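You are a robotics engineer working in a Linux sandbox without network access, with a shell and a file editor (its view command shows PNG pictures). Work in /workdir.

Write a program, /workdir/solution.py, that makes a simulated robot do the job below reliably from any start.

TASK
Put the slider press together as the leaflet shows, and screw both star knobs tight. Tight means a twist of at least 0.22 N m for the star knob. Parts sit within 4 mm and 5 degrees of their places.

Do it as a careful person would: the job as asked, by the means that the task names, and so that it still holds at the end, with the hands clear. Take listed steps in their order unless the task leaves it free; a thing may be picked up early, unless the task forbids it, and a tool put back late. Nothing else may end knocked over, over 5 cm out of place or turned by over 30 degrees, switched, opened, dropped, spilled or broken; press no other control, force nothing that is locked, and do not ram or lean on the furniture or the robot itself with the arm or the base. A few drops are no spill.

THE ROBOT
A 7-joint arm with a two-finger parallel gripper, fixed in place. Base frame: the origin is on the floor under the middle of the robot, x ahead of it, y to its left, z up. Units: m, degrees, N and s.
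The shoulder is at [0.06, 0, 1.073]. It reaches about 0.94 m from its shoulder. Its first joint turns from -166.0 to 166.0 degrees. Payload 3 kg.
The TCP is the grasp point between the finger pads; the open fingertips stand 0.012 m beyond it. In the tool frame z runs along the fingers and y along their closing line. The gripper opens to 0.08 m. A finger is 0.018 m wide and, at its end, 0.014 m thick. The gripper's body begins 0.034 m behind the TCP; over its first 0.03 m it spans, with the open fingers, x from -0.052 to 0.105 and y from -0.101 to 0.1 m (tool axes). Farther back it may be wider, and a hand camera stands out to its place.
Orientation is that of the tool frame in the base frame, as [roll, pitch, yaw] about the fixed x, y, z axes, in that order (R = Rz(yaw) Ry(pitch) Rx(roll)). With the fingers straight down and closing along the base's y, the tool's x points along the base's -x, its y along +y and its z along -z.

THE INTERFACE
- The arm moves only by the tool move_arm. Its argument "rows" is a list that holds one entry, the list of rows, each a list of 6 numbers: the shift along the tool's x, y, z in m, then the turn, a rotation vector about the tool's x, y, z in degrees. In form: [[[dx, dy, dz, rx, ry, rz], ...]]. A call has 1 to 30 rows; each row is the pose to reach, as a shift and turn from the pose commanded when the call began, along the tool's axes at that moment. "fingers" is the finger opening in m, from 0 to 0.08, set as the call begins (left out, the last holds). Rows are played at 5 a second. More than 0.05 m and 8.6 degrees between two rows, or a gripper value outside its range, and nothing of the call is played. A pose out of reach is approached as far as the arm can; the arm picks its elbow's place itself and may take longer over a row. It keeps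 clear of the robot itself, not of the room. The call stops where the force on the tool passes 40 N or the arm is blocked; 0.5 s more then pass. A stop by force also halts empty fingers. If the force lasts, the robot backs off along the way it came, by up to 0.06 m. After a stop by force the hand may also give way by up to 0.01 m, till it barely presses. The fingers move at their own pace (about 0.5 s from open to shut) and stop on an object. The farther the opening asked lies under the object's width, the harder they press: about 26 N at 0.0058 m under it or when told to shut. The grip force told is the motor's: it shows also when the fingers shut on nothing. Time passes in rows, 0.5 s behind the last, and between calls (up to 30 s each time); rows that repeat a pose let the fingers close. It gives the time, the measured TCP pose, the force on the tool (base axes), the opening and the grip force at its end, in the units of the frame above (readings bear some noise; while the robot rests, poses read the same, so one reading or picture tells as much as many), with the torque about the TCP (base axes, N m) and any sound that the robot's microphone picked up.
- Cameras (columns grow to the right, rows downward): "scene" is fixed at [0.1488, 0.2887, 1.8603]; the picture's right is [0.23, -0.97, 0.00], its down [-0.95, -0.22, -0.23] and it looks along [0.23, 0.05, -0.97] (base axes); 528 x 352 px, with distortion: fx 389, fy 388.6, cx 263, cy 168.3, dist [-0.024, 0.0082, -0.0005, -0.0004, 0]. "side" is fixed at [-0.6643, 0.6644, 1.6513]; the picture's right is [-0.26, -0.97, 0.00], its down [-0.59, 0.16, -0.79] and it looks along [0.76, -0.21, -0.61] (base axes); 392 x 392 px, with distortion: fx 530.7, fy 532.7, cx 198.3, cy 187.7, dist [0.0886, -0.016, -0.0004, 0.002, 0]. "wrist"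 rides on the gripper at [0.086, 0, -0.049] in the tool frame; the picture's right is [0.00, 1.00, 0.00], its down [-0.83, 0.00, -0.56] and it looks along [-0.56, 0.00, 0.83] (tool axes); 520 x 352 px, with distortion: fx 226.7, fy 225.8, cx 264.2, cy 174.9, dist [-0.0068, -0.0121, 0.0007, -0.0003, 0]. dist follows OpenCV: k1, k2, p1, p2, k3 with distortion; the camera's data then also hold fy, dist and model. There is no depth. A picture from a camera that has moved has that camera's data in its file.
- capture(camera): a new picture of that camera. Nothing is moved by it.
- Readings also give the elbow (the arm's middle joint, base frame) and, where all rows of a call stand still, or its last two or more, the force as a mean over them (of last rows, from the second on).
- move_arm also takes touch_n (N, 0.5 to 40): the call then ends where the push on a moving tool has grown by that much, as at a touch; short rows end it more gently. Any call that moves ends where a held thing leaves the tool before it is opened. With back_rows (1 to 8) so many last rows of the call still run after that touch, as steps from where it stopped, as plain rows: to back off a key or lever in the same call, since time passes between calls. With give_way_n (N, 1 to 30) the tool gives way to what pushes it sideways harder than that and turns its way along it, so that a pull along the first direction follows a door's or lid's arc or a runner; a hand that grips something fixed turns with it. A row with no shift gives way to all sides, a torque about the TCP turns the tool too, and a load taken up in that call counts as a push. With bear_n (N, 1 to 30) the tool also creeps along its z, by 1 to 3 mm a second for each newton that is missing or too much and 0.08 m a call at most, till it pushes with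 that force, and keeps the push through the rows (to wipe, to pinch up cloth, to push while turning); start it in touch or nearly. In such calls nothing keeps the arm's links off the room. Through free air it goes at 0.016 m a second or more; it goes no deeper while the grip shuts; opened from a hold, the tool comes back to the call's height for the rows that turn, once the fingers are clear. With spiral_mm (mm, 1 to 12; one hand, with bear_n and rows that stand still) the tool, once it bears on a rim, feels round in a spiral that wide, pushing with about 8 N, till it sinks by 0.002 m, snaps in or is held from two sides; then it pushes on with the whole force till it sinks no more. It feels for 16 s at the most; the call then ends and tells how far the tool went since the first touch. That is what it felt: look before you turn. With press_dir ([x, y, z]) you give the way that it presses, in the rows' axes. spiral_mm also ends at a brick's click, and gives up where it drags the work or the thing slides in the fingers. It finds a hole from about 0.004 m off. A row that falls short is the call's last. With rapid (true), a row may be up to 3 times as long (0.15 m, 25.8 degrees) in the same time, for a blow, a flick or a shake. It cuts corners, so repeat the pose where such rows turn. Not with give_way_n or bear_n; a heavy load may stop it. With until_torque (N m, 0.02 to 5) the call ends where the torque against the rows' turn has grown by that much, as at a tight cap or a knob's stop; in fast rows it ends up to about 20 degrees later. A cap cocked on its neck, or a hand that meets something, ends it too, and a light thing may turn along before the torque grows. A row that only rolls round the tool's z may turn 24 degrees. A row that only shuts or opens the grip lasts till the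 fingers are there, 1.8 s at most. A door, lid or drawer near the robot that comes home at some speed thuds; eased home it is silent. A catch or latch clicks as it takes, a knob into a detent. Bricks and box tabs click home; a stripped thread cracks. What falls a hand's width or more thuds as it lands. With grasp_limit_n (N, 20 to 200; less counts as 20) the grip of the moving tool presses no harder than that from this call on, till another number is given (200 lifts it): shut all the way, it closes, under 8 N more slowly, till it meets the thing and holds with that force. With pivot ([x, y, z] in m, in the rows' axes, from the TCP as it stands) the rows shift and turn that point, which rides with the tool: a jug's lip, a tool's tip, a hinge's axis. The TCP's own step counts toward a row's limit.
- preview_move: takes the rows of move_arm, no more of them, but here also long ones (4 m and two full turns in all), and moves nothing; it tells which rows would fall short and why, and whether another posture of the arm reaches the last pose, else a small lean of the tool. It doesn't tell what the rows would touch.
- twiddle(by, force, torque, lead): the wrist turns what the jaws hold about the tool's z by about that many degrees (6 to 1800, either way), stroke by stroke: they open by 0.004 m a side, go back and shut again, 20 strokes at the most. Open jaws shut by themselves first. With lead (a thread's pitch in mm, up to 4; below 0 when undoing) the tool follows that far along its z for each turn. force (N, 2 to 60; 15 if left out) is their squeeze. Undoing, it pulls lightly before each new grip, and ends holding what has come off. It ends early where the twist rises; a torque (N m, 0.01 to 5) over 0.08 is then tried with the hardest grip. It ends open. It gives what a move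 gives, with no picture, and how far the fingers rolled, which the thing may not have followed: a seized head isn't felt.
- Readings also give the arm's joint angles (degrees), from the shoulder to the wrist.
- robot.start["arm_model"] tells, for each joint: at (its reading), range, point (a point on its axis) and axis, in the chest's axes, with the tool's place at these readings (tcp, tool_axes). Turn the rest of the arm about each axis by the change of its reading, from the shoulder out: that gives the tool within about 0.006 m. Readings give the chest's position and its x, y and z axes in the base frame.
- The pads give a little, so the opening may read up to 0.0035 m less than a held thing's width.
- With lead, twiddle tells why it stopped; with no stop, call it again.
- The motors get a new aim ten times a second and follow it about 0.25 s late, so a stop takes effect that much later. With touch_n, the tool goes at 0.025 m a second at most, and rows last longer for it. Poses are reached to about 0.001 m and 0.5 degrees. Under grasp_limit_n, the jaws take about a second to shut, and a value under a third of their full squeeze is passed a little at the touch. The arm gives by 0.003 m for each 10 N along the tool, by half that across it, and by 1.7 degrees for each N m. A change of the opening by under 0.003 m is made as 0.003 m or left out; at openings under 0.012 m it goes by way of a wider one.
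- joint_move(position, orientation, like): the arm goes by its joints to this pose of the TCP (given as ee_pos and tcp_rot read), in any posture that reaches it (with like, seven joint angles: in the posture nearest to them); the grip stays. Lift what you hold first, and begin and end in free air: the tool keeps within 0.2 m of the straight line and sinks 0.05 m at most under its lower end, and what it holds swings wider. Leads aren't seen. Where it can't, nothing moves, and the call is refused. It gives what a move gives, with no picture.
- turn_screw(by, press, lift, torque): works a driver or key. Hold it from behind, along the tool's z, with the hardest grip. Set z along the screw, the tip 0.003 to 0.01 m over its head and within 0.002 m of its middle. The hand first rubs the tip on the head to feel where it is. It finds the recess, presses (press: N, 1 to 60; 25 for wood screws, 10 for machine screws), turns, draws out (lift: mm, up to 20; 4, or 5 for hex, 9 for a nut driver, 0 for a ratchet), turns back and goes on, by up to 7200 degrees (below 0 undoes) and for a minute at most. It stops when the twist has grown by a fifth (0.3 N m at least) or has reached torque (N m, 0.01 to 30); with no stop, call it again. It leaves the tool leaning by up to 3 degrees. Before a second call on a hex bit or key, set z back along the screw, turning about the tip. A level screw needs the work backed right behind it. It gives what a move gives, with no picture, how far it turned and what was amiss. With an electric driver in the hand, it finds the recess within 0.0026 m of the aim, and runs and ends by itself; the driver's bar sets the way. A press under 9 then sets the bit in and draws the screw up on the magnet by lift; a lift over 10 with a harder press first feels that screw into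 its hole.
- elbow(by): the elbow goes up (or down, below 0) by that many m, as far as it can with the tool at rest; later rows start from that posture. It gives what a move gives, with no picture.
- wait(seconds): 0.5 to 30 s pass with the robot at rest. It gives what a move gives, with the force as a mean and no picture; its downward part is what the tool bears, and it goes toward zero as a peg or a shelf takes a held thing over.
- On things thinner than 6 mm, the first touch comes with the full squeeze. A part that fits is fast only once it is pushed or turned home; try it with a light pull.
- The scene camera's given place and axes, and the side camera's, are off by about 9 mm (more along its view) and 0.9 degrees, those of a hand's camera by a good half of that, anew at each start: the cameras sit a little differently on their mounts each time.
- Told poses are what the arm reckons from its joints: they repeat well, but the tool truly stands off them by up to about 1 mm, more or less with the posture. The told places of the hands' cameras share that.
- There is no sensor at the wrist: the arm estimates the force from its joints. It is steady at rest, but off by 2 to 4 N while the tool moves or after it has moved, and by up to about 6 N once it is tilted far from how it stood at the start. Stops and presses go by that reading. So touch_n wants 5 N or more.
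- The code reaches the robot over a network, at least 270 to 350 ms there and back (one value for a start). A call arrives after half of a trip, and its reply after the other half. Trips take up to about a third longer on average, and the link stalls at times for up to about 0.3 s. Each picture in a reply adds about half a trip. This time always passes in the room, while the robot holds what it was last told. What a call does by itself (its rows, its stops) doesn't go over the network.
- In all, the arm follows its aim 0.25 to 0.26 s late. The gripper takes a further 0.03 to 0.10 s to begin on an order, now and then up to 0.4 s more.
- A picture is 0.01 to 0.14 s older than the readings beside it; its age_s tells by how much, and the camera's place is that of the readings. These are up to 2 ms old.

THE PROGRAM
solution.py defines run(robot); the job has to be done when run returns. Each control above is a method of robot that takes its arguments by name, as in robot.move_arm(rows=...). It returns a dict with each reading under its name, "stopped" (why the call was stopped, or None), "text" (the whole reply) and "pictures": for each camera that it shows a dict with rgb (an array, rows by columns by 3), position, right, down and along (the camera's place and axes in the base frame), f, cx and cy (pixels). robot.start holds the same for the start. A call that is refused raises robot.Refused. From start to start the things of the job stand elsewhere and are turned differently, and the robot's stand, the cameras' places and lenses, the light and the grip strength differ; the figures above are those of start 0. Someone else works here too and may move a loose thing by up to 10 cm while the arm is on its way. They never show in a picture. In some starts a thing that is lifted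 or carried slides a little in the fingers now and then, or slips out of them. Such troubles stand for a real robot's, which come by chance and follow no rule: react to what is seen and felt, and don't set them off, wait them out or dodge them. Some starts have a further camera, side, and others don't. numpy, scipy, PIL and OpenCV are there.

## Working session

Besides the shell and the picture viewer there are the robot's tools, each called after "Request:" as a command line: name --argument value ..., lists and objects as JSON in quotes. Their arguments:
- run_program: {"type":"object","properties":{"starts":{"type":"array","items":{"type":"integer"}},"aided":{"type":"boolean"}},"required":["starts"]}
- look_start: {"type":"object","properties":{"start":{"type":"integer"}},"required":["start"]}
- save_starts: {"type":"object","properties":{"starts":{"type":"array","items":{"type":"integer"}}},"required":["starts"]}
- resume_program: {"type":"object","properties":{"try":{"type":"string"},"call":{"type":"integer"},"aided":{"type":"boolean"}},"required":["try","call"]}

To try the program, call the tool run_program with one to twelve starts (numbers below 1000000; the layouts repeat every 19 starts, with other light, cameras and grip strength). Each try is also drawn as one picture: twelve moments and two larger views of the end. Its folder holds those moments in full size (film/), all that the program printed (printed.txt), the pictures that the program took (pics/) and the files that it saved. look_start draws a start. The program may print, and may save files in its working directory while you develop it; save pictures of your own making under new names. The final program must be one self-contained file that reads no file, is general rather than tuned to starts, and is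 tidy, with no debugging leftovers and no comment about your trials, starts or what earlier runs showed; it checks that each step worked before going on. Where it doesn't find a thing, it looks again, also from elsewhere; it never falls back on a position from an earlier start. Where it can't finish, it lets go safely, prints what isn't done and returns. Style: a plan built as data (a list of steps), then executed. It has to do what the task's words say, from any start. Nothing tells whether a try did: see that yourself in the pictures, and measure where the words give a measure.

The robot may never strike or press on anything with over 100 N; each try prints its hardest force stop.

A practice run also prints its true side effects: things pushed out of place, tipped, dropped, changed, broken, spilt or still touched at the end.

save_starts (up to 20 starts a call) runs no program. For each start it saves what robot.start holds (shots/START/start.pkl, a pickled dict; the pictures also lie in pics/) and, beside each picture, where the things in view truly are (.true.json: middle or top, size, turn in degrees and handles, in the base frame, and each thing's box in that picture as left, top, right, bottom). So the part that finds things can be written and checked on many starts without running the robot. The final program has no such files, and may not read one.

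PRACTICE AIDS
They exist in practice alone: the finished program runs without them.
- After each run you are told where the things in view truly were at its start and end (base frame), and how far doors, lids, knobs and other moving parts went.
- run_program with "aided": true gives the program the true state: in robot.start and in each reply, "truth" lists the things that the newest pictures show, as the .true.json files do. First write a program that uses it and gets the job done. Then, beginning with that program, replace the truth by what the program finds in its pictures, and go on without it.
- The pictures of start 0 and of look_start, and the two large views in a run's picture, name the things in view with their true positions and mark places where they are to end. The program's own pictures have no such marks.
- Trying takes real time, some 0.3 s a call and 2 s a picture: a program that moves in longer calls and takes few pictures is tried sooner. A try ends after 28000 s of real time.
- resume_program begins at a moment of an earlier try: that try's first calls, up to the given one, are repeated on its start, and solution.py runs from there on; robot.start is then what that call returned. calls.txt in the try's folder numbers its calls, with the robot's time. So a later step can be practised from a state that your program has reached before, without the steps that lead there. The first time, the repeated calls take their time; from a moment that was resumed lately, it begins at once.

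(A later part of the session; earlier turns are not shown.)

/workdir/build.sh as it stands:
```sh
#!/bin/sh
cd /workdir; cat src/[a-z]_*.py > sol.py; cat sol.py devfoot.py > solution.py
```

```bash
cd /workdir; cat src/e_job.py; cat devfoot.py devdrop.py sum.sh
```

```text
# ---------------------------------------------------------------- the plan

@dataclass
class Step:
    """One action of the job, with the place of the base (in mm) where the part's foot is after it."""
    action: str
    kind: Kind
    place: tuple


PLAN = [*[Step("seat", DISC, (*at, 18)) for at in PEGS],
        *[Step("seat", RING, (*at, 18)) for at in PEGS],
        *[Step("seat", PUNCH, (*at, 30)) for at in PEGS],
        *[Step("seat", SLEEVE, (*at, 18)) for at in POSTS],
        Step("seat", PLATE, (0, 0, 80)),
        *[Step(action, KNOB, (*at, z)) for at in POSTS for action, z in (("seat", 98), ("screw", 90))]]


@dataclass
class Handling:
    """How a kind of part is handled, in mm and degrees."""
    holds: list         # heights over its foot at which it may be gripped, with its width there, best first
    entry: float        # how far it slides into its seat
    slack: float        # how far short of that it may seem to stop
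    rights: float       # the lean from which it safely rights itself
    faces: tuple = ()   # where to pinch it along its axis when it lies: height over its foot, distance from its axis, width
    side: float = 90    # the lean at which it lies on its side
    length: float = 0   # given for a tube, which is alike both ways up


HANDLING = {DISC: Handling([(12, 51), (6, 51)], 6, 2.5, 45, (6, 17, 12)),
            RING: Handling([(32.5, 59), (19, 59)], 12, 6, 30, (19, 22, 38), length=38),
            PUNCH: Handling([(39.5, 24), (26, 24), (5, 51), (59, 12)], 26, 8, 42, (4.5, 23, 9), side=111),
            SLEEVE: Handling([(56.5, 20), (45, 20), (31, 20)], 89, 8, 8, (31, 3, 62), length=62),
            PLATE: Handling([(34.5, 28)], 27, 3.5, 3),
            KNOB: Handling([(15.5, 35)], 9, 5, 24)}

ATTEMPTS = 12
HOVER = 0.07
TOUCH = 8
LIFTS = (2.5, 6, 9.5)
PLAYS = (14, 7)
LOOSE = 9 * MM
SEARCH = np.vstack([np.zeros((2, 3)), 1.4 * toward(np.arange(0, 360, 60)), 2.8 * toward(np.arange(30, 390, 60))]) * MM
PITCH = 1.25
TWISTS = 4 * [0.3] + 4 * [0.26]     # N m; the lesser one is for fingers that slip before the greater
NIP = 0.4


# ---------------------------------------------------------------- choosing how to hold a part

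@dataclass
class Hold:
    """A way to have the fingers round a standing or lying part, shut to its width or open."""
    part: Thing
    tool: Pose
    width: float
    opening: float
    effort: float = 0


def ways_to_take(part):
    """Holds with a level closing line, favouring those from which the part can be stood upright."""
    handling, axis = HANDLING[part.kind], part.pose.R[:, 2]
    in_the_way = part.pose.outer(part.kind.hull)[:, 2].min() > TABLE + 10 * MM
    for facing, tilt in grid(heading(axis) + np.arange(0, 360, 10), span(60, 4)):
        axes = hand_axes(facing, tilt)
        skew, slant = abs(axes[:, 1] @ axis), np.degrees(np.arccos(np.clip(-axes[:, 2] @ axis, -1, 1)))
        places = []
        if skew < 0.09:
            reverse = handling.length and slant > 90
            slant = 180 - slant if reverse else slant
            effort = 40 * skew + slant / 5 + 20 * (slant > 56 + handling.rights) + 20 * (slant > 138)
            places = [(part.pose.outer(MM * UP * (handling.length - height if reverse else height)), width, effort + 5 * rank)
                      for rank, (height, width) in enumerate(handling.holds)]
        elif handling.faces and skew > max(0.9, 0.995 * np.hypot(*axis[:2])):
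            height, radius, width = handling.faces
            places = [(part.pose.outer(height * MM * UP) + radius * MM * (UP - axis[2] * axis) / skew, width, 60)]
        for (point, width, effort), lift, play in product(places, LIFTS, PLAYS):
            yield Hold(part, Pose(point + lift * MM * UP, axes), width * MM, (width + play) * MM,
                       effort + 0.7 * lift - 0.4 * play - 30 * in_the_way)


def ways_to_seat(held, width, seat):
    for yaw in np.arange(0, 360, 180 if held.kind is PLATE else 10):
        part = Thing(held.kind, seat @ upright(0, 0, 0, yaw))
        yield Hold(part, part.pose @ held.pose.inverse(), width, width + LOOSE)


def ways_to_park(held, width, spots):
    """Holds that leave the held part at one of the spots: standing, about to stand up, or else on its side."""
    handling, (across, _, along) = HANDLING[held.kind], held.pose.R[:, 2]
    tilts = np.degrees(np.arctan2(-across, -along)) + span(180, 6)
    for facing, tilt in grid(np.arange(0, 360, 15), tilts[abs(tilts) < 56]):
        turned = Pose(R=hand_axes(facing, tilt) @ held.pose.R)
        if turned.lean < handling.rights or abs(turned.lean - handling.side) < 8:
            for spot in spots:
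                part = Thing(held.kind, held.kind.resting(turned.R, spot))
                yield Hold(part, part.pose @ held.pose.inverse(), width, width + LOOSE, turned.lean / 4)


def room_for(hold, arm, bench):
    """The room that the hand has while it opens or shuts; room below it counts for more than room beside it."""
    hand = hold.tool.outer(hand_points(hold.opening))
    if hand[:, 2].min() < TABLE or hold.part.distance(hold.tool.outer(hand_points(hold.width + max(PLAYS) * MM))).min() < MM:
        return 0.0
    points = np.vstack([hand, hold.tool.outer(finger_points(hold.width)), arm.wrist_points(hold.tool)])
    least = bench.clearance(points, hold.part)
    return least if not 0 < least < 9 * MM else min(3 * least, bench.clearance(points + 7 * MM * UP, hold.part))


def promise(hold, arm, tried):
    """How well a hold suits the arm, if there is room for it."""
    tool, roll = hold.tool, roll_of(hold.tool)
    reach = min(arm.spare_reach(tool), arm.spare_reach(Pose(tool.p + 2 * HOVER * UP, tool.R))) / MM
    if reach < 3 or not ROLL_RANGE[0] <= roll <= ROLL_RANGE[1] or tool.lean < 115:
        return -np.inf
    outward = tool.R[:, 2] @ toward(bearing(tool.p))
    repeats = sum(np.linalg.norm(tool.p - other.p) < 0.02 and np.sum(tool.R * other.R) > 2.8 for other in tried)
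    return min(reach, 18) / 2 - abs(roll - 20) / 60 - (180 - tool.lean) / 10 - 15 * max(outward - 0.5, 0) - 5 * repeats - hold.effort


def choose(holds, arm, bench, tried):
    """The hold with the most room and reach to spare for the least effort, or None; it is noted as tried."""
    best, best_merit = None, -np.inf
    for bound, hold in sorted(((promise(hold, arm, tried), hold) for hold in holds), key=lambda pair: -pair[0]):
        if bound <= best_merit:
            break
        room = room_for(hold, arm, bench) / MM
        merit = bound - 3 * max(4 - room, 0) - max(7 - room, 0) - max(10 - room, 0) / 3
        if room > 0.5 and merit > best_merit:
            best, best_merit = hold, merit
    if best:
        tried.append(best.tool)
    return best


# ---------------------------------------------------------------- doing it

class Job:
    def __init__(self, robot):
        self.arm, self.bench = Arm(robot), Bench()
        self.remaining = list(PLAN)
        self.tried = []         # tool poses that the present step has used
        self.taken = None       # the hold with which the last part was taken
        self.held = None        # the part in the fingers, with its pose in the tool frame
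        self.mishap = None      # the place on the table over which the last trouble came

    def work(self):
        while self.remaining:
            step, self.tried = self.remaining[0], []
            for attempt in range(ATTEMPTS):
                try:
                    if attempt or not self.bench.base:
                        self.free_hand()
                        self.survey()
                    getattr(self, step.action)(step)
                    break
                except Trouble as trouble:
                    print(f"{step.action} {step.kind.name}, attempt {attempt + 1}: {trouble}")
                    self.mishap = np.r_[self.arm.tool.p[:2], TABLE]
            else:
                return
            self.remaining.pop(0)

    def withdraw(self):
        """Leaves the hand empty and clear of the work; a part that cannot be parked is set down where it is."""
        for clear in (self.free_hand, self.set_down_here):
            try:
                clear()
                facing = bearing(self.arm.tool.p)
                self.travel(Pose(np.r_[SHOULDER[:2], OVERHEAD] + 0.4 * toward(facing), hand_axes(facing)))
                return
            except Trouble as trouble:
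                print("withdrawing:", trouble)

    # Moving about

    def travel(self, goal, opening=None):
        """Up, across and down to the goal, passing over everything."""
        arm = self.arm
        points = hand_points(arm.opening if opening is None else opening)
        if self.held:
            points = np.vstack([points, self.held.pose.outer(np.vstack([self.held.kind.hull, self.held.kind.edges[0].points]))])
        lowest = CARRY - min((points @ pose.R[2]).min() for pose in (arm.tool, goal))
        for z in np.arange(lowest, max(lowest, OVERHEAD) + 0.01, 0.01):
            stops = arm.route(goal, z)
            if all(self.bench.clearance(np.vstack([pose.outer(points), arm.wrist_points(pose)])) > 12 * MM
                   for leg in zip(stops, stops[1:]) for pose in path(*leg, 0.015)):
                break
        arm.rise(z)
        for stop in stops[1:]:
            arm.go(stop, **({} if opening is None else {"fingers": float(opening)}))
        arm.raise_elbow()
        if arm.miss(goal) > 3 * MM:
            arm.go(goal, step=0.03)

    def look_at(self, target, swing=0, tilt=-8, distance=0.37):
        """A view of the target, the camera facing away from the robot but for the swing."""
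        axes = hand_axes(bearing(target) + swing, tilt)
        pose = Pose(target - axes @ (distance * CAMERA_AXIS + CAMERA_PLACE), axes)
        while self.arm.spare_reach(pose) < 0.02:
            pose = pose.moved(-0.01 * toward(bearing(pose.p)))
        while pose.p[2] < CARRY + 0.02 or self.bench.clearance(pose.outer(hand_points(0.08))) < 0.025:
            pose = pose.moved(0.01 * UP)
        self.travel(pose, 0.08)
        return self.arm.look()

    def look_round(self, target, distance):
        return [self.look_at(target, swing, 0, distance) for swing in (-70, 20, 110)]

    def look_along(self, swing=0, tilt=-8, depth=0.0):
        """Views of the whole row of things, in the middle of which the base stands."""
        middle = self.bench.base.pose.p
        ahead, aside = (toward(bearing(middle) + angle) for angle in (0, 90))
        return [self.look_at(middle + shift * aside + depth * ahead, swing, tilt) for shift in (-0.44, -0.22, 0.02, 0.22, 0.44)]

    # Finding things

    def find_base(self):
        """Looks for the base where it last was, then bearing by bearing all round; returns the view that shows it."""
        bench = self.bench
        spots = [np.r_[SHOULDER[:2], TABLE] + 0.6 * toward(angle) for angle in (0, 35, 70, -35, 105, -70, 18, 52)]
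        for spot in ([bench.base.pose.p] if bench.base else []) + spots:
            view = self.look_at(spot)
            base = bench.find_large(BASE, [view], spot, 0.25, bench.base)
            if base:
                bench.base = base
                return view
        raise Trouble("the base is nowhere to be seen")

    def survey(self):
        """Finds everything afresh; the first time, this also finds out how the camera sits on the hand."""
        bench, first = self.bench, not self.arm.rig.calibrated
        views = [self.find_base(), *self.look_along()]
        if first:
            bench.find_fixtures(views, [LEAFLET])
            views += [self.look_at(bench.base.pose.p, *angle) for angle in ((-80, 0, 0.26), (0, -22, 0.27), (85, 0, 0.26), (170, -20, 0.28))]
            refine([bench.base], views, mount_slack=MOUNT_SLACK, reaches=FAR)
        bench.find_fixtures(views)
        self.take_stock(views, trusting=first)
        refine([bench.base, *bench.loose], views, mount_slack=MOUNT_SLACK * first)
        self.arm.rig.calibrated = True
        if self.missing() and self.mishap is not None:
            views += self.look_round(self.mishap, 0.3)
            self.search(views, [self.mishap + shift for shift in square(0.15, 0.03) if np.linalg.norm(shift) < 0.16])
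        for swing, depth in ((60, 0.08), (-50, -0.08)):
            if self.missing():
                views += self.look_along(swing, -15, depth)
                self.take_stock(views)
        middles = np.array([thing.pose.p for thing in (bench.base, *bench.trays())])
        self.search(views, [spot for spot in bench.base.pose.p + square(0.69, 0.03) if np.linalg.norm(middles - spot, axis=1).min() < 0.3])

    def wanted(self):
        return Counter(step.kind for step in self.remaining if step.action == "seat")

    def missing(self):
        return self.wanted() - Counter(part.kind for part in self.bench.loose)

    def take_stock(self, views, trusting=False):
        """Finds the parts that are easy to find, and has a closer look at those in new places."""
        bench, known, step = self.bench, self.bench.loose, self.remaining[0]
        in_seat = [Thing(step.kind, self.place_of(step))] * (step.action == "seat" and not trusting)
        bench.find_parts(views, self.wanted(), known + in_seat)
        for part in list(bench.loose):
            familiar = any(old.kind is part.kind and np.linalg.norm(old.pose.p - part.pose.p) < 3 * MM for old in known)
            if not (trusting or familiar or self.inspect(part)):
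                bench.loose.remove(part)

    def search(self, views, spots):
        for kind in self.missing():
            for part in self.bench.scan(kind, views, spots)[:4]:
                if kind in self.missing() and self.inspect(part):
                    self.bench.loose.append(part)

    def inspect(self, part):
        return self.bench.examine(part, self.look_round(part.middle, 0.2))

    def place_of(self, step):
        return self.bench.base.pose @ upright(*np.array(step.place) * MM)

    def sits(self, part, step):
        place = self.place_of(step)
        x, y, z = place.inner(part.middle) - part.kind.middle
        lean = min(part.pose.lean, 180 - part.pose.lean) if HANDLING[part.kind].length else part.pose.lean
        return np.hypot(x, y) < 4 * MM and abs(z) < 2.5 * MM and lean < 5

    # Taking a part and letting it go

    def fetch(self, kind):
        """Takes the part of this kind that is best to take."""
        arm, bench, wary = self.arm, self.bench, len(self.tried) < 2
        hold = choose([hold for part in bench.parts(kind) for hold in ways_to_take(part)], arm, bench, self.tried)
        if not hold:
            raise Trouble(f"no {kind.name} can be gripped" if bench.parts(kind) else f"no {kind.name} is in sight")
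        part, planned = hold.part, hold.part.middle
        self.travel(hold.tool.moved(HOVER * UP), hold.opening)
        view = arm.look()
        there = bench.confirm(part, [view], needed=SEEN if wary else 0.3) and np.linalg.norm(part.middle - planned) < 5 * MM
        if not there or wary and bench.something_moved(view):
            raise Trouble("something is not where it was")
        hold.tool = hold.tool.moved(part.middle - planned)
        arm.go(hold.tool.moved(0.03 * UP), step=0.01, touch_n=TOUCH + 4)
        arm.go(hold.tool, step=0.005, touch_n=TOUCH + 4)
        arm.grip(0)
        if not -3 * MM < arm.opening - hold.width < 1.2 * MM:
            raise Trouble(f"the fingers shut to {arm.opening / MM:.0f} mm, not on the {kind.name}")
        bench.loose.remove(part)
        self.taken, self.held = hold, Thing(kind, arm.tool.inverse() @ part.pose)
        self.held.pose.p[1] = hold.tool.inner(part.pose.p)[1]
        if HANDLING[kind].length and self.held.pose.R[2, 2] > 0:
            self.held.pose = self.held.pose @ kind.overturned

    def check_hold(self):
        """Looks whether the part has slid in the fingers; returns the view and the part as it stands in the room."""
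        kind = self.held.kind
        if abs(self.arm.opening - self.taken.width) > 3.5 * MM:
            raise Trouble(f"the {kind.name} is no longer held as it was taken")
        view = self.arm.look()
        believed = view.tool @ self.held.pose
        part = Thing(kind, believed)
        settle_in_hand(part, view, self.bench.things())
        if kind is PLATE or np.linalg.norm(part.pose.p - believed.p) > 1.5 * MM:
            self.held.pose = view.tool.inverse() @ part.pose
        return view, Thing(kind, view.tool @ self.held.pose)

    def tool_at(self, goal, height=0.0):
        """The tool pose that puts the held part this far over the goal."""
        return (goal @ self.held.pose.inverse()).moved(height * UP)

    def touch_down(self, tool, step=2.5 * MM, force=TOUCH):
        """Goes down to a little below this pose until the part touches; returns how far short of the pose that was."""
        self.arm.move(tool.moved(-7 * MM * UP), step=step, touch_n=force)
        return self.arm.tool.p[2] - tool.p[2]

    def press_home(self, tool):
        """Touches down; a part that catches on the way is pushed on for as long as it gives."""
        short = self.touch_down(tool)
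        for _ in range(5):
            if short < 1.2 * MM:
                break
            before, short = short, self.touch_down(self.arm.tool.moved(-short * UP), 1.5 * MM, TOUCH + 4)
            if before - short < 0.5 * MM:
                break
        return short

    def let_go(self):
        self.held = None
        self.arm.grip(self.arm.opening + LOOSE)

    def set_down_here(self):
        if self.held:
            self.touch_down(Pose(np.r_[self.arm.tool.p[:2], TABLE], self.arm.tool.R))
        self.let_go()

    def free_hand(self):
        """Empties the hand; a part in it is parked in a tray, or else put back where it came from."""
        arm, bench = self.arm, self.bench
        if self.held and arm.opening > 4 * MM:
            plot = square(self.held.kind.size + 18 * MM, 5 * MM) + 6 * MM * UP
            spots = [spot for tray in bench.trays() for spot in tray.pose.outer(grid(span(0.07, 0.035), span(0.105, 0.035), [4 * MM]))
                     if bench.clearance(spot + plot) > 3 * MM and arm.spare_reach(Pose(spot, FINGERS_DOWN)) > 0.03]
            hold = choose(ways_to_park(self.held, arm.opening, spots), arm, bench, self.tried) or self.taken
            self.travel(hold.tool.moved(0.04 * UP))
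            self.touch_down(hold.tool)
            self.mishap = np.r_[arm.tool.p[:2], TABLE]
        if self.held or self.arm.reading["gripper_force"] > 1:
            self.let_go()

    # The two actions

    def seat(self, step):
        """Brings a part to its place on the base, unless one has come to sit there already."""
        bench = self.bench
        part = next((part for part in bench.parts(step.kind) if self.sits(part, step)), None)
        if part:
            bench.loose.remove(part)
        else:
            self.fetch(step.kind)
            part = self.insert(step)
        bench.base.riders.append(Thing(step.kind, upright(*np.array(step.place) * MM, part.pose.yaw - bench.base.pose.yaw)))

    def insert(self, step):
        """Lowers the held part into its seat by touch, trying round about where it catches; lets go and looks how it sits."""
        arm, bench, handling = self.arm, self.bench, HANDLING[step.kind]
        hold = choose(ways_to_seat(self.held, arm.opening, self.place_of(step)), arm, bench, self.tried)
        if not hold:
            raise Trouble(f"there is no room to seat the {step.kind.name} as it is held")
        on_base, entry = bench.base.pose.inverse() @ hold.part.pose, handling.entry * MM
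        self.travel(self.tool_at(hold.part.pose, max(entry + 0.025, CARRY - hold.part.pose.p[2])))
        view, part = self.check_hold()
        if not bench.confirm(bench.base, [view], [part], ON_TABLE / 20, needed=0.3):
            raise Trouble("the base is not where it was")
        for shift in SEARCH:
            arm.go(self.tool_at(bench.base.pose @ on_base, entry + 18 * MM), step=0.015, touch_n=TOUCH + 6)
            view, part = self.check_hold()
            refine([bench.base], [view], [part, *bench.loose], ON_TABLE / 30)
            goal = (bench.base.pose @ on_base).moved(shift)
            arm.go(self.tool_at(goal, entry + 11 * MM), step=0.005, touch_n=TOUCH + 4)
            arm.move(self.tool_at(goal, entry + 4 * MM), step=0.004, touch_n=TOUCH)
            if self.press_home(self.tool_at(goal)) < handling.slack * MM:
                break
            arm.rise(self.tool_at(goal, entry + 18 * MM).p[2])
        else:
            raise Trouble(f"the {step.kind.name} does not go home")
        self.let_go()
        part = Thing(step.kind, bench.base.pose @ on_base)
        if not (bench.confirm(part, [self.look_back(part)]) and self.sits(part, step)):
            raise Trouble(f"the {step.kind.name} is not seen to sit in its place")
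        return part

    def look_back(self, part):
        """Rises from a part on the base and returns a view of it, in which the base is found again."""
        self.arm.rise(self.arm.tool.p[2] + HOVER)
        view = self.arm.look()
        self.bench.confirm(self.bench.base, [view], [part], ON_TABLE / 20, needed=0.3)
        return view

    def screw(self, step):
        """Turns the knob that was seated last until it gives no more at a tight twist, nips it up and looks whether it is down."""
        arm, bench, place = self.arm, self.bench, self.place_of(step).p
        tool = Pose(place + 26 * MM * UP, hand_axes(bearing(place) + 20))
        self.travel(tool.moved(HOVER * UP), 0.054)
        if not bench.confirm(bench.base, [arm.look()], slack=ON_TABLE / 20, needed=0.3):
            raise Trouble("the base is not where it was")
        tool = tool.moved(self.place_of(step).p - place)
        arm.go(tool.moved(0.025 * UP), step=0.01, touch_n=TOUCH + 4)
        arm.go(tool, step=0.005, touch_n=TOUCH + 4)
        for torque in TWISTS:
            arm.rise(tool.p[2] - 8 * MM)
            stopped = arm.order("twiddle", by=1800, lead=PITCH, torque=torque, force=30)
            if stopped and "twist" not in stopped:
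                raise Trouble(stopped)
            if stopped and abs(arm.reading["fingers rolled"]) < 20:
                break
        else:
            raise Trouble("the knob does not come tight")
        arm.order("twiddle", by=40, torque=NIP, force=30)
        bench.base.riders.pop()
        knob = Thing(KNOB, self.place_of(step))
        try:
            down = bench.confirm(knob, [self.look_back(knob)]) and self.sits(knob, step)
        finally:
            bench.base.riders.append(Thing(KNOB, bench.base.pose.inverse() @ knob.pose))
        if not down:
            raise Trouble("the knob is not seen to be down on the plate")


def run(robot):
    job = Job(robot)
    job.work()
    job.withdraw()
    for step in job.remaining:
        print(f"not done: {step.action} the {step.kind.name} at {step.place}")


# ======== development logging (not part of the final program)
import pickle as _pk, sys as _sys, time as _time
_LOG=[];_TR=open('trace.txt','w') if __name__!='x' else None
def _w(*a):
    print(*a,file=_TR,flush=True)
def _chain():
    f=_sys._getframe(2);n=[]
    while f and f.f_code.co_name not in('run','_run0','work'): n.append(f.f_code.co_name);f=f.f_back
    return '/'.join(x for x in n[::-1] if x[0]!='<' and x not in('order','move','go'))
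def _r(a,k=1): return np.round(np.array(a,float),k).tolist()
class _Rob:
    def __init__(s,r): s.r=r;s.start=r.start;s.Refused=r.Refused;s.n=0
    def __getattr__(s,name):
        def call(**kw):
            s.n+=1;l=getattr(s.r,name)(**kw);c=_chain()
            if name=='capture': s.cap=l;_w('#%d %s capture'%(s.n,c));return l
            k={a:(b if a!='rows' else '%d:%s'%(len(b[0]),_r(np.array(b[0][-1])*[1000,1000,1000,1,1,1]))) for a,b in kw.items()}
            _w('#%d t%.0f %s %s %s -> %s %s F%s T%s w%.1f g%.0f j%s %s %s'%(s.n,l['time'],c,name,k,_r(np.array(l['ee_pos'])*1000),l['tcp_rot'],l['contact_force'],l['ft_torque'],l['grip_width']*1000,l['gripper_force'],_r(l['joint angles'],0),l['stopped'] or '',{a:b for a,b in l.items() if a in('fingers rolled','strokes') or 'reach' in a or 'sound' in a or 'heard' in a} or ''))
            return l
        return call
_look=Arm.look
def _dump(t): return t and (t.kind.name,t.pose.p.copy(),t.pose.R.copy(),[_dump(r) for r in t.riders])
def look(self,*a):
    v=_look(self,*a);j=_JOB[0];l=self.reading
    p=dict(self.robot.cap['pictures']['wrist'])
    _LOG.append(dict(tag=_chain(),n=self.robot.n,ee=v.tool.p,rot=l['tcp_rot'],w=l['grip_width'],pic=p,mount=(self.rig.mount.p,self.rig.mount.R),tints=list(self.rig.table_tints),things=[_dump(t) for t in j.bench.things()],held=_dump(j.held),truth=self.robot.cap.get('truth')))
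    return v
Arm.look=look
_conf=Bench.confirm
def confirm(self,thing,views,*a,**k):
    p=thing.pose;ok=_conf(self,thing,views,*a,**k)
    _w('   confirm',thing.kind.name,ok,'d',_r((thing.pose.p-p.p)*1000,2),'yaw %.2f'%(thing.pose.yaw-p.yaw),'at',_r(thing.pose.p*1000),'ev %.2f'%outline_fit(thing,views,[*self.things(thing),*(a[0] if a else ())]),_tr(thing));return ok
Bench.confirm=confirm
def _tr(part):
    T=[t for t in (_LOG[-1]['truth'] or []) if t['name'].split()[-1]==part.kind.name.split()[-1]]
    if not T: return ''
    t=min(T,key=lambda t:np.linalg.norm(t['centre']-part.middle))
    return 'truth-est %s tilt %s/%.1f'%(_r((t['centre']-part.middle)*1000),t['tilt'],part.pose.lean)
_sh=settle_in_hand
def settle_in_hand(part,view,others):
    h=view.tool.inverse()@part.pose;_sh(part,view,others);n=view.tool.inverse()@part.pose
    d=n.p-h.p;r=Rotation.from_matrix(n.R@h.R.T).as_rotvec(degrees=True)
    _w('   hold',part.kind.name,'was',_r(h.p*1000),'d',_r(d*1000),'rot',_r(r),'ev %.2f'%outline_fit(part,[view],others),_tr(part),'SLID' if np.linalg.norm(d)>.0015 else '')
_ch=choose
def choose(holds,arm,bench,tried):
    t=_time.process_time();holds=list(holds);h=_ch(holds,arm,bench,tried)
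    _w('   choose n=%d %.1fs'%(len(holds),_time.process_time()-t),h and '%s at %s lean %.0f tool %s roll %.0f tilt %.0f w%.0f/%.0f room %.1f reach %.0f effort %.1f'%(h.part.kind.name,_r(h.part.pose.p*1000,0),h.part.pose.lean,_r((h.tool.p-h.part.pose.p)*1000),roll_of(h.tool),180-h.tool.lean,h.width*1000,h.opening*1000,room_for(h,arm,bench)*1000,arm.spare_reach(h.tool)*1000,h.effort));return h
_ex=Bench.examine
def examine(self,part,views):
    p=part.middle;ok=_ex(self,part,views)
    _w('   examine',part.kind.name,ok,'d',_r((part.middle-p)*1000),'at',_r(part.middle*1000),'ev %.2f'%evidence(part,views,self.things(part)),_tr(part));return ok
Bench.examine=examine
_sc=Bench.scan
def scan(self,kind,views,spots):
    t=_time.process_time();f=_sc(self,kind,views,spots)
    _w('   scan',kind.name,len(spots),'%.0fs'%(_time.process_time()-t),[(_r(p.middle*1000,0),round(p.pose.lean)) for p in f[:4]]);return f
Bench.scan=scan
_td=Job.touch_down
def touch_down(self,tool,*a):
    e=(self.arm.tool.p-tool.p)*1000;d=_td(self,tool,*a);_w('   touch short %.1f lateral before %s after %s'%(d*1000,_r(e[:2]),_r((self.arm.tool.p-tool.p)[:2]*1000)));return d
Job.touch_down=touch_down
_ti=Trouble.__init__
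def _tinit(self,*a):
    _ti(self,*a);_w('!!! TROUBLE',*a)
Trouble.__init__=_tinit
_JOB=[None];_ji=Job.__init__
def __init__(self,robot): _ji(self,robot);_JOB[0]=self
Job.__init__=__init__
_run0=run
def run(robot):
    try: _run0(_Rob(robot))
    finally: _pk.dump(_LOG,open('log.pkl','wb'))


# ======== development: deliberate drops
_rng=[None];_plan={};_state={'held':None,'at':None}
_order=Arm.order
def order(self,control,**kw):
    j=_JOB[0]
    if _rng[0] is None:
        _rng[0]=np.random.default_rng(int(np.asarray(self.robot.start['pictures']['wrist']['rgb']).sum())%100000)
        for k,n in ((DISC,4),(RING,4),(PUNCH,4),(SLEEVE,2),(PLATE,1),(KNOB,2)):
            if _rng[0].random()<(.5 if k is PLATE else 1): _plan[k]=int(_rng[0].integers(n))
    c=_chain()
    if j.held is not None and control=='move_arm' and 'insert/travel' in c:
        k=j.held.kind
        if _state['held'] is not j.held:
            _state['held']=j.held;_state['at']=None
            if k in _plan and sum(r.kind is k for r in j.bench.base.riders)==_plan[k]:
                del _plan[k];_state['at']=int(_rng[0].integers(3,5) if k is PLATE else _rng[0].integers(8,15))
        if _state['at'] is not None:
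            rows=kw['rows'][0]
            if _state['at']<=len(rows) or 'rise' not in c:
                n=max(1,min(_state['at'],len(rows)-1));_state['at']=None
                _order(self,control,rows=[rows[:n]])
                _w('!!! DROP',k.name,_r(self.tool.p*1000))
                _order(self,control,rows=[[[0.]*6]*4],fingers=float(min(.08,self.opening+.005)))
                _order(self,control,rows=[[[0.]*6]*4],fingers=0.)
                return 'the held thing left the tool'
            _state['at']-=len(rows)
    return _order(self,control,**kw)
Arm.order=order
#!/bin/sh
for d in runs/$1_start*; do echo "== $d elbow calls $(grep -c ' elbow {' $d/trace.txt)"; grep -nE "!!!|SLID|examine|scan|thud|crack" $d/trace.txt | cut -c1-170; grep "touch short" $d/trace.txt | awk '{printf "%s ",$3}'; echo; grep twiddle $d/trace.txt | sed -E "s/.*'torque': ([0-9.]+).*\] (.*)\{'fingers rolled': ([-0-9]+).*/\3:\2/" | cut -c1-8 | tr '\n' '|'; echo; done
```

```bash
cd /workdir; ./build.sh; cat devdrop.py >> solution.py; python3 -m pyflakes sol.py 2>&1 | head
```

```text
python3.13: No module named pyflakes
```

Request:
run_program --starts '[39,48,40]' --aided true

```text
start 39: the program ran to its end; ended at 2930 s after 1106 calls; force stops 0; side effects: none; picture: runs/030_start39/film.png
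truly, at the start (base frame, m): press base middle [0.391, 0.46, 0.793], turned 92.0 degrees; floor disc middle [0.018, 0.665, 0.75], turned -50.0 degrees; mould ring middle [0.039, 0.788, 0.759], turned 114.0 degrees; patty punch middle [0.309, 0.694, 0.778], turned -45.0 degrees; floor disc middle [0.178, 0.577, 0.75], turned -49.0 degrees; mould ring middle [0.237, 0.622, 0.763], turned -45.0 degrees; patty punch middle [0.538, 0.295, 0.778], turned -45.0 degrees; floor disc middle [0.178, 0.68, 0.75], turned -45.0 degrees; mould ring middle [0.192, 0.819, 0.763], turned 4.0 degrees; patty punch middle [0.597, 0.236, 0.778], turned -45.0 degrees; floor disc middle [0.082, 0.587, 0.75], turned -123.0 degrees; mould ring middle [0.25, 0.752, 0.763], turned -45.0 degrees; patty punch middle [0.641, 0.027, 0.774], turned 59.0 degrees; pressure plate middle [0.677, 0.316, 0.767], turned -45.0 degrees; spacer sleeve middle [0.633, 0.177, 0.775], turned -50.0 degrees; spacer sleeve middle [0.7, 0.175, 0.775], turned -50.0 degrees
truly, at the end (base frame, m): press base middle [0.391, 0.459, 0.793], turned 92.0 degrees; floor disc middle [0.346, 0.502, 0.764], turned -164.0 degrees; mould ring middle [0.432, 0.506, 0.777], turned 87.0 degrees; patty punch middle [0.435, 0.416, 0.804], turned -35.0 degrees; floor disc middle [0.349, 0.414, 0.764], turned -44.0 degrees; mould ring middle [0.436, 0.416, 0.777], turned -149.0 degrees; patty punch middle [0.349, 0.415, 0.804], turned -9.0 degrees; floor disc middle [0.435, 0.417, 0.764], turned -41.0 degrees; mould ring middle [0.346, 0.502, 0.777], turned -36.0 degrees; patty punch middle [0.347, 0.502, 0.804], turned 173.0 degrees; floor disc middle [0.432, 0.506, 0.764], turned -84.0 degrees; mould ring middle [0.349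, 0.415, 0.777], turned -139.0 degrees; patty punch middle [0.433, 0.506, 0.804], turned 127.0 degrees; pressure plate middle [0.391, 0.459, 0.843], turned 92.0 degrees; spacer sleeve middle [0.395, 0.355, 0.789], turned -22.0 degrees; spacer sleeve middle [0.386, 0.563, 0.789], turned -35.0 degrees
seat floor disc, attempt 1: the fingers shut to 0 mm, not on the floor disc
seat floor disc, attempt 2: the held thing left the tool
seat floor disc, attempt 3: there is no room to seat the floor disc as it is held
seat ring, attempt 1: the held thing left the tool
seat punch, attempt 1: the held thing left the tool
seat punch, attempt 2: the fingers shut to 11 mm, not on the punch
seat punch, attempt 3: there is no room to seat the punch as it is held
seat punch, attempt 4: there is no room to seat the punch as it is held
seat sleeve, attempt 1: the held thing left the tool
seat pressure plate, attempt 1: the held thing left the tool
seat star knob, attempt 1: the held thing left the tool
seat star knob, attempt 1: no star knob is in sight
seat star knob, attempt 2: there is no room to seat the star knob as it is held
seat star knob, attempt 3: stopped in row 1: the held thing left the tool; the commanded pose is now the measured one
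seat star knob, attempt 4: no star knob is in sight
seat star knob, attempt 5: no star knob is in sight
seat star knob, attempt 6: no star knob is in sight
seat star knob, attempt 7: no star knob is in sight
seat star knob, attempt 8: no star knob is in sight
seat star knob, attempt 9: no star knob is in sight
seat star knob, attempt 10: no star knob is in sight
seat star knob, attempt 11: no star knob is in sight
seat star knob, attempt 12: no star knob is in sight
not done: seat the star knob at (-103.5, 0, 98)
not done: screw the star knob at (-103.5, 0, 90)

start 48: the program ran to its end; ended at 2196 s after 787 calls; force stops 0; side effects: none; picture: runs/030_start48/film.png
truly, at the start (base frame, m): press base middle [0.547, 0.332, 0.793], turned 123.0 degrees; floor disc middle [0.224, 0.561, 0.75], turned -45.0 degrees; mould ring middle [0.23, 0.686, 0.759], turned -172.0 degrees; patty punch middle [0.486, 0.588, 0.778], turned -45.0 degrees; floor disc middle [0.342, 0.443, 0.75], turned -45.0 degrees; mould ring middle [0.282, 0.504, 0.763], turned 137.0 degrees; patty punch middle [0.699, 0.182, 0.778], turned -43.0 degrees; floor disc middle [0.306, 0.623, 0.75], turned 147.0 degrees; mould ring middle [0.404, 0.68, 0.763], turned 140.0 degrees; patty punch middle [0.795, -0.093, 0.774], turned -42.0 degrees; floor disc middle [0.148, 0.612, 0.746], turned -150.0 degrees; mould ring middle [0.407, 0.527, 0.763], turned 154.0 degrees; patty punch middle [0.842, -0.04, 0.774], turned 42.0 degrees; pressure plate middle [0.837, 0.209, 0.767], turned -43.0 degrees; spacer sleeve middle [0.709, 0.072, 0.775], turned 109.0 degrees; spacer sleeve middle [0.874, 0.019, 0.771], turned -99.0 degrees
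truly, at the end (base frame, m): press base middle [0.547, 0.332, 0.793], turned 123.0 degrees; floor disc middle [0.608, 0.319, 0.764], turned -14.0 degrees; mould ring middle [0.487, 0.347, 0.777], turned 170.0 degrees; patty punch middle [0.535, 0.273, 0.804], turned -88.0 degrees; floor disc middle [0.559, 0.394, 0.764], turned -112.0 degrees; mould ring middle [0.559, 0.395, 0.777], turned -177.0 degrees; patty punch middle [0.588, 0.358, 0.783], turned -59.0 degrees; floor disc middle [0.487, 0.347, 0.764], turned 94.0 degrees; mould ring middle [0.609, 0.319, 0.777], turned 96.0 degrees; patty punch middle [0.61, 0.32, 0.804], turned -15.0 degrees; floor disc middle [0.536, 0.273, 0.764], turned 124.0 degrees; mould ring middle [0.535, 0.273, 0.777], turned 102.0 degrees; patty punch middle [0.559, 0.395, 0.804], turned 43.0 degrees; pressure plate middle [0.837, 0.209, 0.767], turned -43.0 degrees; spacer sleeve middle [0.709, 0.072, 0.775], turned 109.0 degrees; spacer sleeve middle [0.874, 0.019, 0.771], turned -99.0 degrees
seat floor disc, attempt 1: the held thing left the tool
seat floor disc, attempt 1: there is no room to seat the floor disc as it is held
seat ring, attempt 1: the held thing left the tool
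seat ring, attempt 2: the ring is not seen to sit in its place
seat punch, attempt 1: the held thing left the tool
seat punch, attempt 2: the fingers shut to 11 mm, not on the punch
seat punch, attempt 3: the fingers shut to 11 mm, not on the punch
seat punch, attempt 4: the fingers shut to 11 mm, not on the punch
seat punch, attempt 5: the fingers shut to 11 mm, not on the punch
seat punch, attempt 6: the fingers shut to 11 mm, not on the punch
seat punch, attempt 7: there is no room to seat the punch as it is held
seat punch, attempt 8: there is no room to seat the punch as it is held
seat punch, attempt 9: there is no room to seat the punch as it is held
seat punch, attempt 10: there is no room to seat the punch as it is held
seat punch, attempt 11: the fingers shut to 11 mm, not on the punch
seat punch, attempt 12: there is no room to seat the punch as it is held
not done: seat the punch at (-44, -43, 30)
not done: seat the sleeve at (103.5, 0, 18)
not done: seat the sleeve at (-103.5, 0, 18)
not done: seat the pressure plate at (0, 0, 80)
not done: seat the star knob at (103.5, 0, 98)
not done: screw the star knob at (103.5, 0, 90)
not done: seat the star knob at (-103.5, 0, 98)
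not done: screw the star knob at (-103.5, 0, 90)

start 40: the program ran to its end; ended at 2213 s after 753 calls; force stops 0; side effects: none; picture: runs/030_start40/film.png
truly, at the start (base frame, m): press base middle [0.389, 0.363, 0.793], turned -113.0 degrees; floor disc middle [0.031, 0.577, 0.75], turned 164.0 degrees; mould ring middle [0.148, 0.461, 0.763], turned 1.0 degrees; patty punch middle [0.309, 0.623, 0.778], turned -45.0 degrees; floor disc middle [0.163, 0.584, 0.75], turned 137.0 degrees; mould ring middle [0.237, 0.551, 0.763], turned -45.0 degrees; patty punch middle [0.538, 0.224, 0.778], turned -45.0 degrees; floor disc middle [-0.037, 0.629, 0.746], turned 133.0 degrees; mould ring middle [0.192, 0.74, 0.763], turned -45.0 degrees; patty punch middle [0.643, 0.114, 0.778], turned 139.0 degrees; floor disc middle [0.112, 0.689, 0.75], turned -112.0 degrees; mould ring middle [0.25, 0.682, 0.763], turned -45.0 degrees; patty punch middle [0.651, -0.037, 0.774], turned 161.0 degrees; pressure plate middle [0.677, 0.245, 0.767], turned -45.0 degrees; spacer sleeve middle [0.494, 0.085, 0.775], turned 109.0 degrees; spacer sleeve middle [0.712, 0.022, 0.771], turned -145.0 degrees
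truly, at the end (base frame, m): press base middle [0.387, 0.363, 0.793], turned -113.0 degrees; floor disc middle [0.364, 0.42, 0.764], turned 166.0 degrees; mould ring middle [0.443, 0.387, 0.777], turned -35.0 degrees; patty punch middle [0.33, 0.339, 0.804], turned -79.0 degrees; floor disc middle [0.33, 0.338, 0.764], turned -177.0 degrees; mould ring middle [0.33, 0.338, 0.777], turned 14.0 degrees; patty punch middle [0.443, 0.387, 0.804], turned 3.0 degrees; floor disc middle [0.409, 0.306, 0.764], turned 140.0 degrees; mould ring middle [0.409, 0.305, 0.777], turned -69.0 degrees; patty punch middle [0.409, 0.306, 0.804], turned 176.0 degrees; floor disc middle [0.443, 0.387, 0.764], turned 170.0 degrees; mould ring middle [0.363, 0.42, 0.777], turned -98.0 degrees; patty punch middle [0.363, 0.419, 0.804], turned -90.0 degrees; pressure plate middle [0.387, 0.362, 0.843], turned -113.0 degrees; spacer sleeve middle [0.428, 0.458, 0.789], turned 156.0 degrees; spacer sleeve middle [0.347, 0.267, 0.789], turned -67.0 degrees
seat floor disc, attempt 1: stopped in row 5: the held thing left the tool; the commanded pose is now the measured one
seat floor disc, attempt 2: stopped in row 3: the held thing left the tool; the commanded pose is now the measured one
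seat floor disc, attempt 1: the held thing left the tool
seat ring, attempt 1: the held thing left the tool
seat punch, attempt 1: the held thing left the tool
seat punch, attempt 2: there is no room to seat the punch as it is held
seat punch, attempt 1: there is no room to seat the punch as it is held
seat sleeve, attempt 1: the held thing left the tool
seat pressure plate, attempt 1: the held thing left the tool
seat star knob, attempt 1: stopped in row 4: the held thing left the tool; the commanded pose is now the measured one
seat star knob, attempt 2: there is no room to seat the star knob as it is held
```

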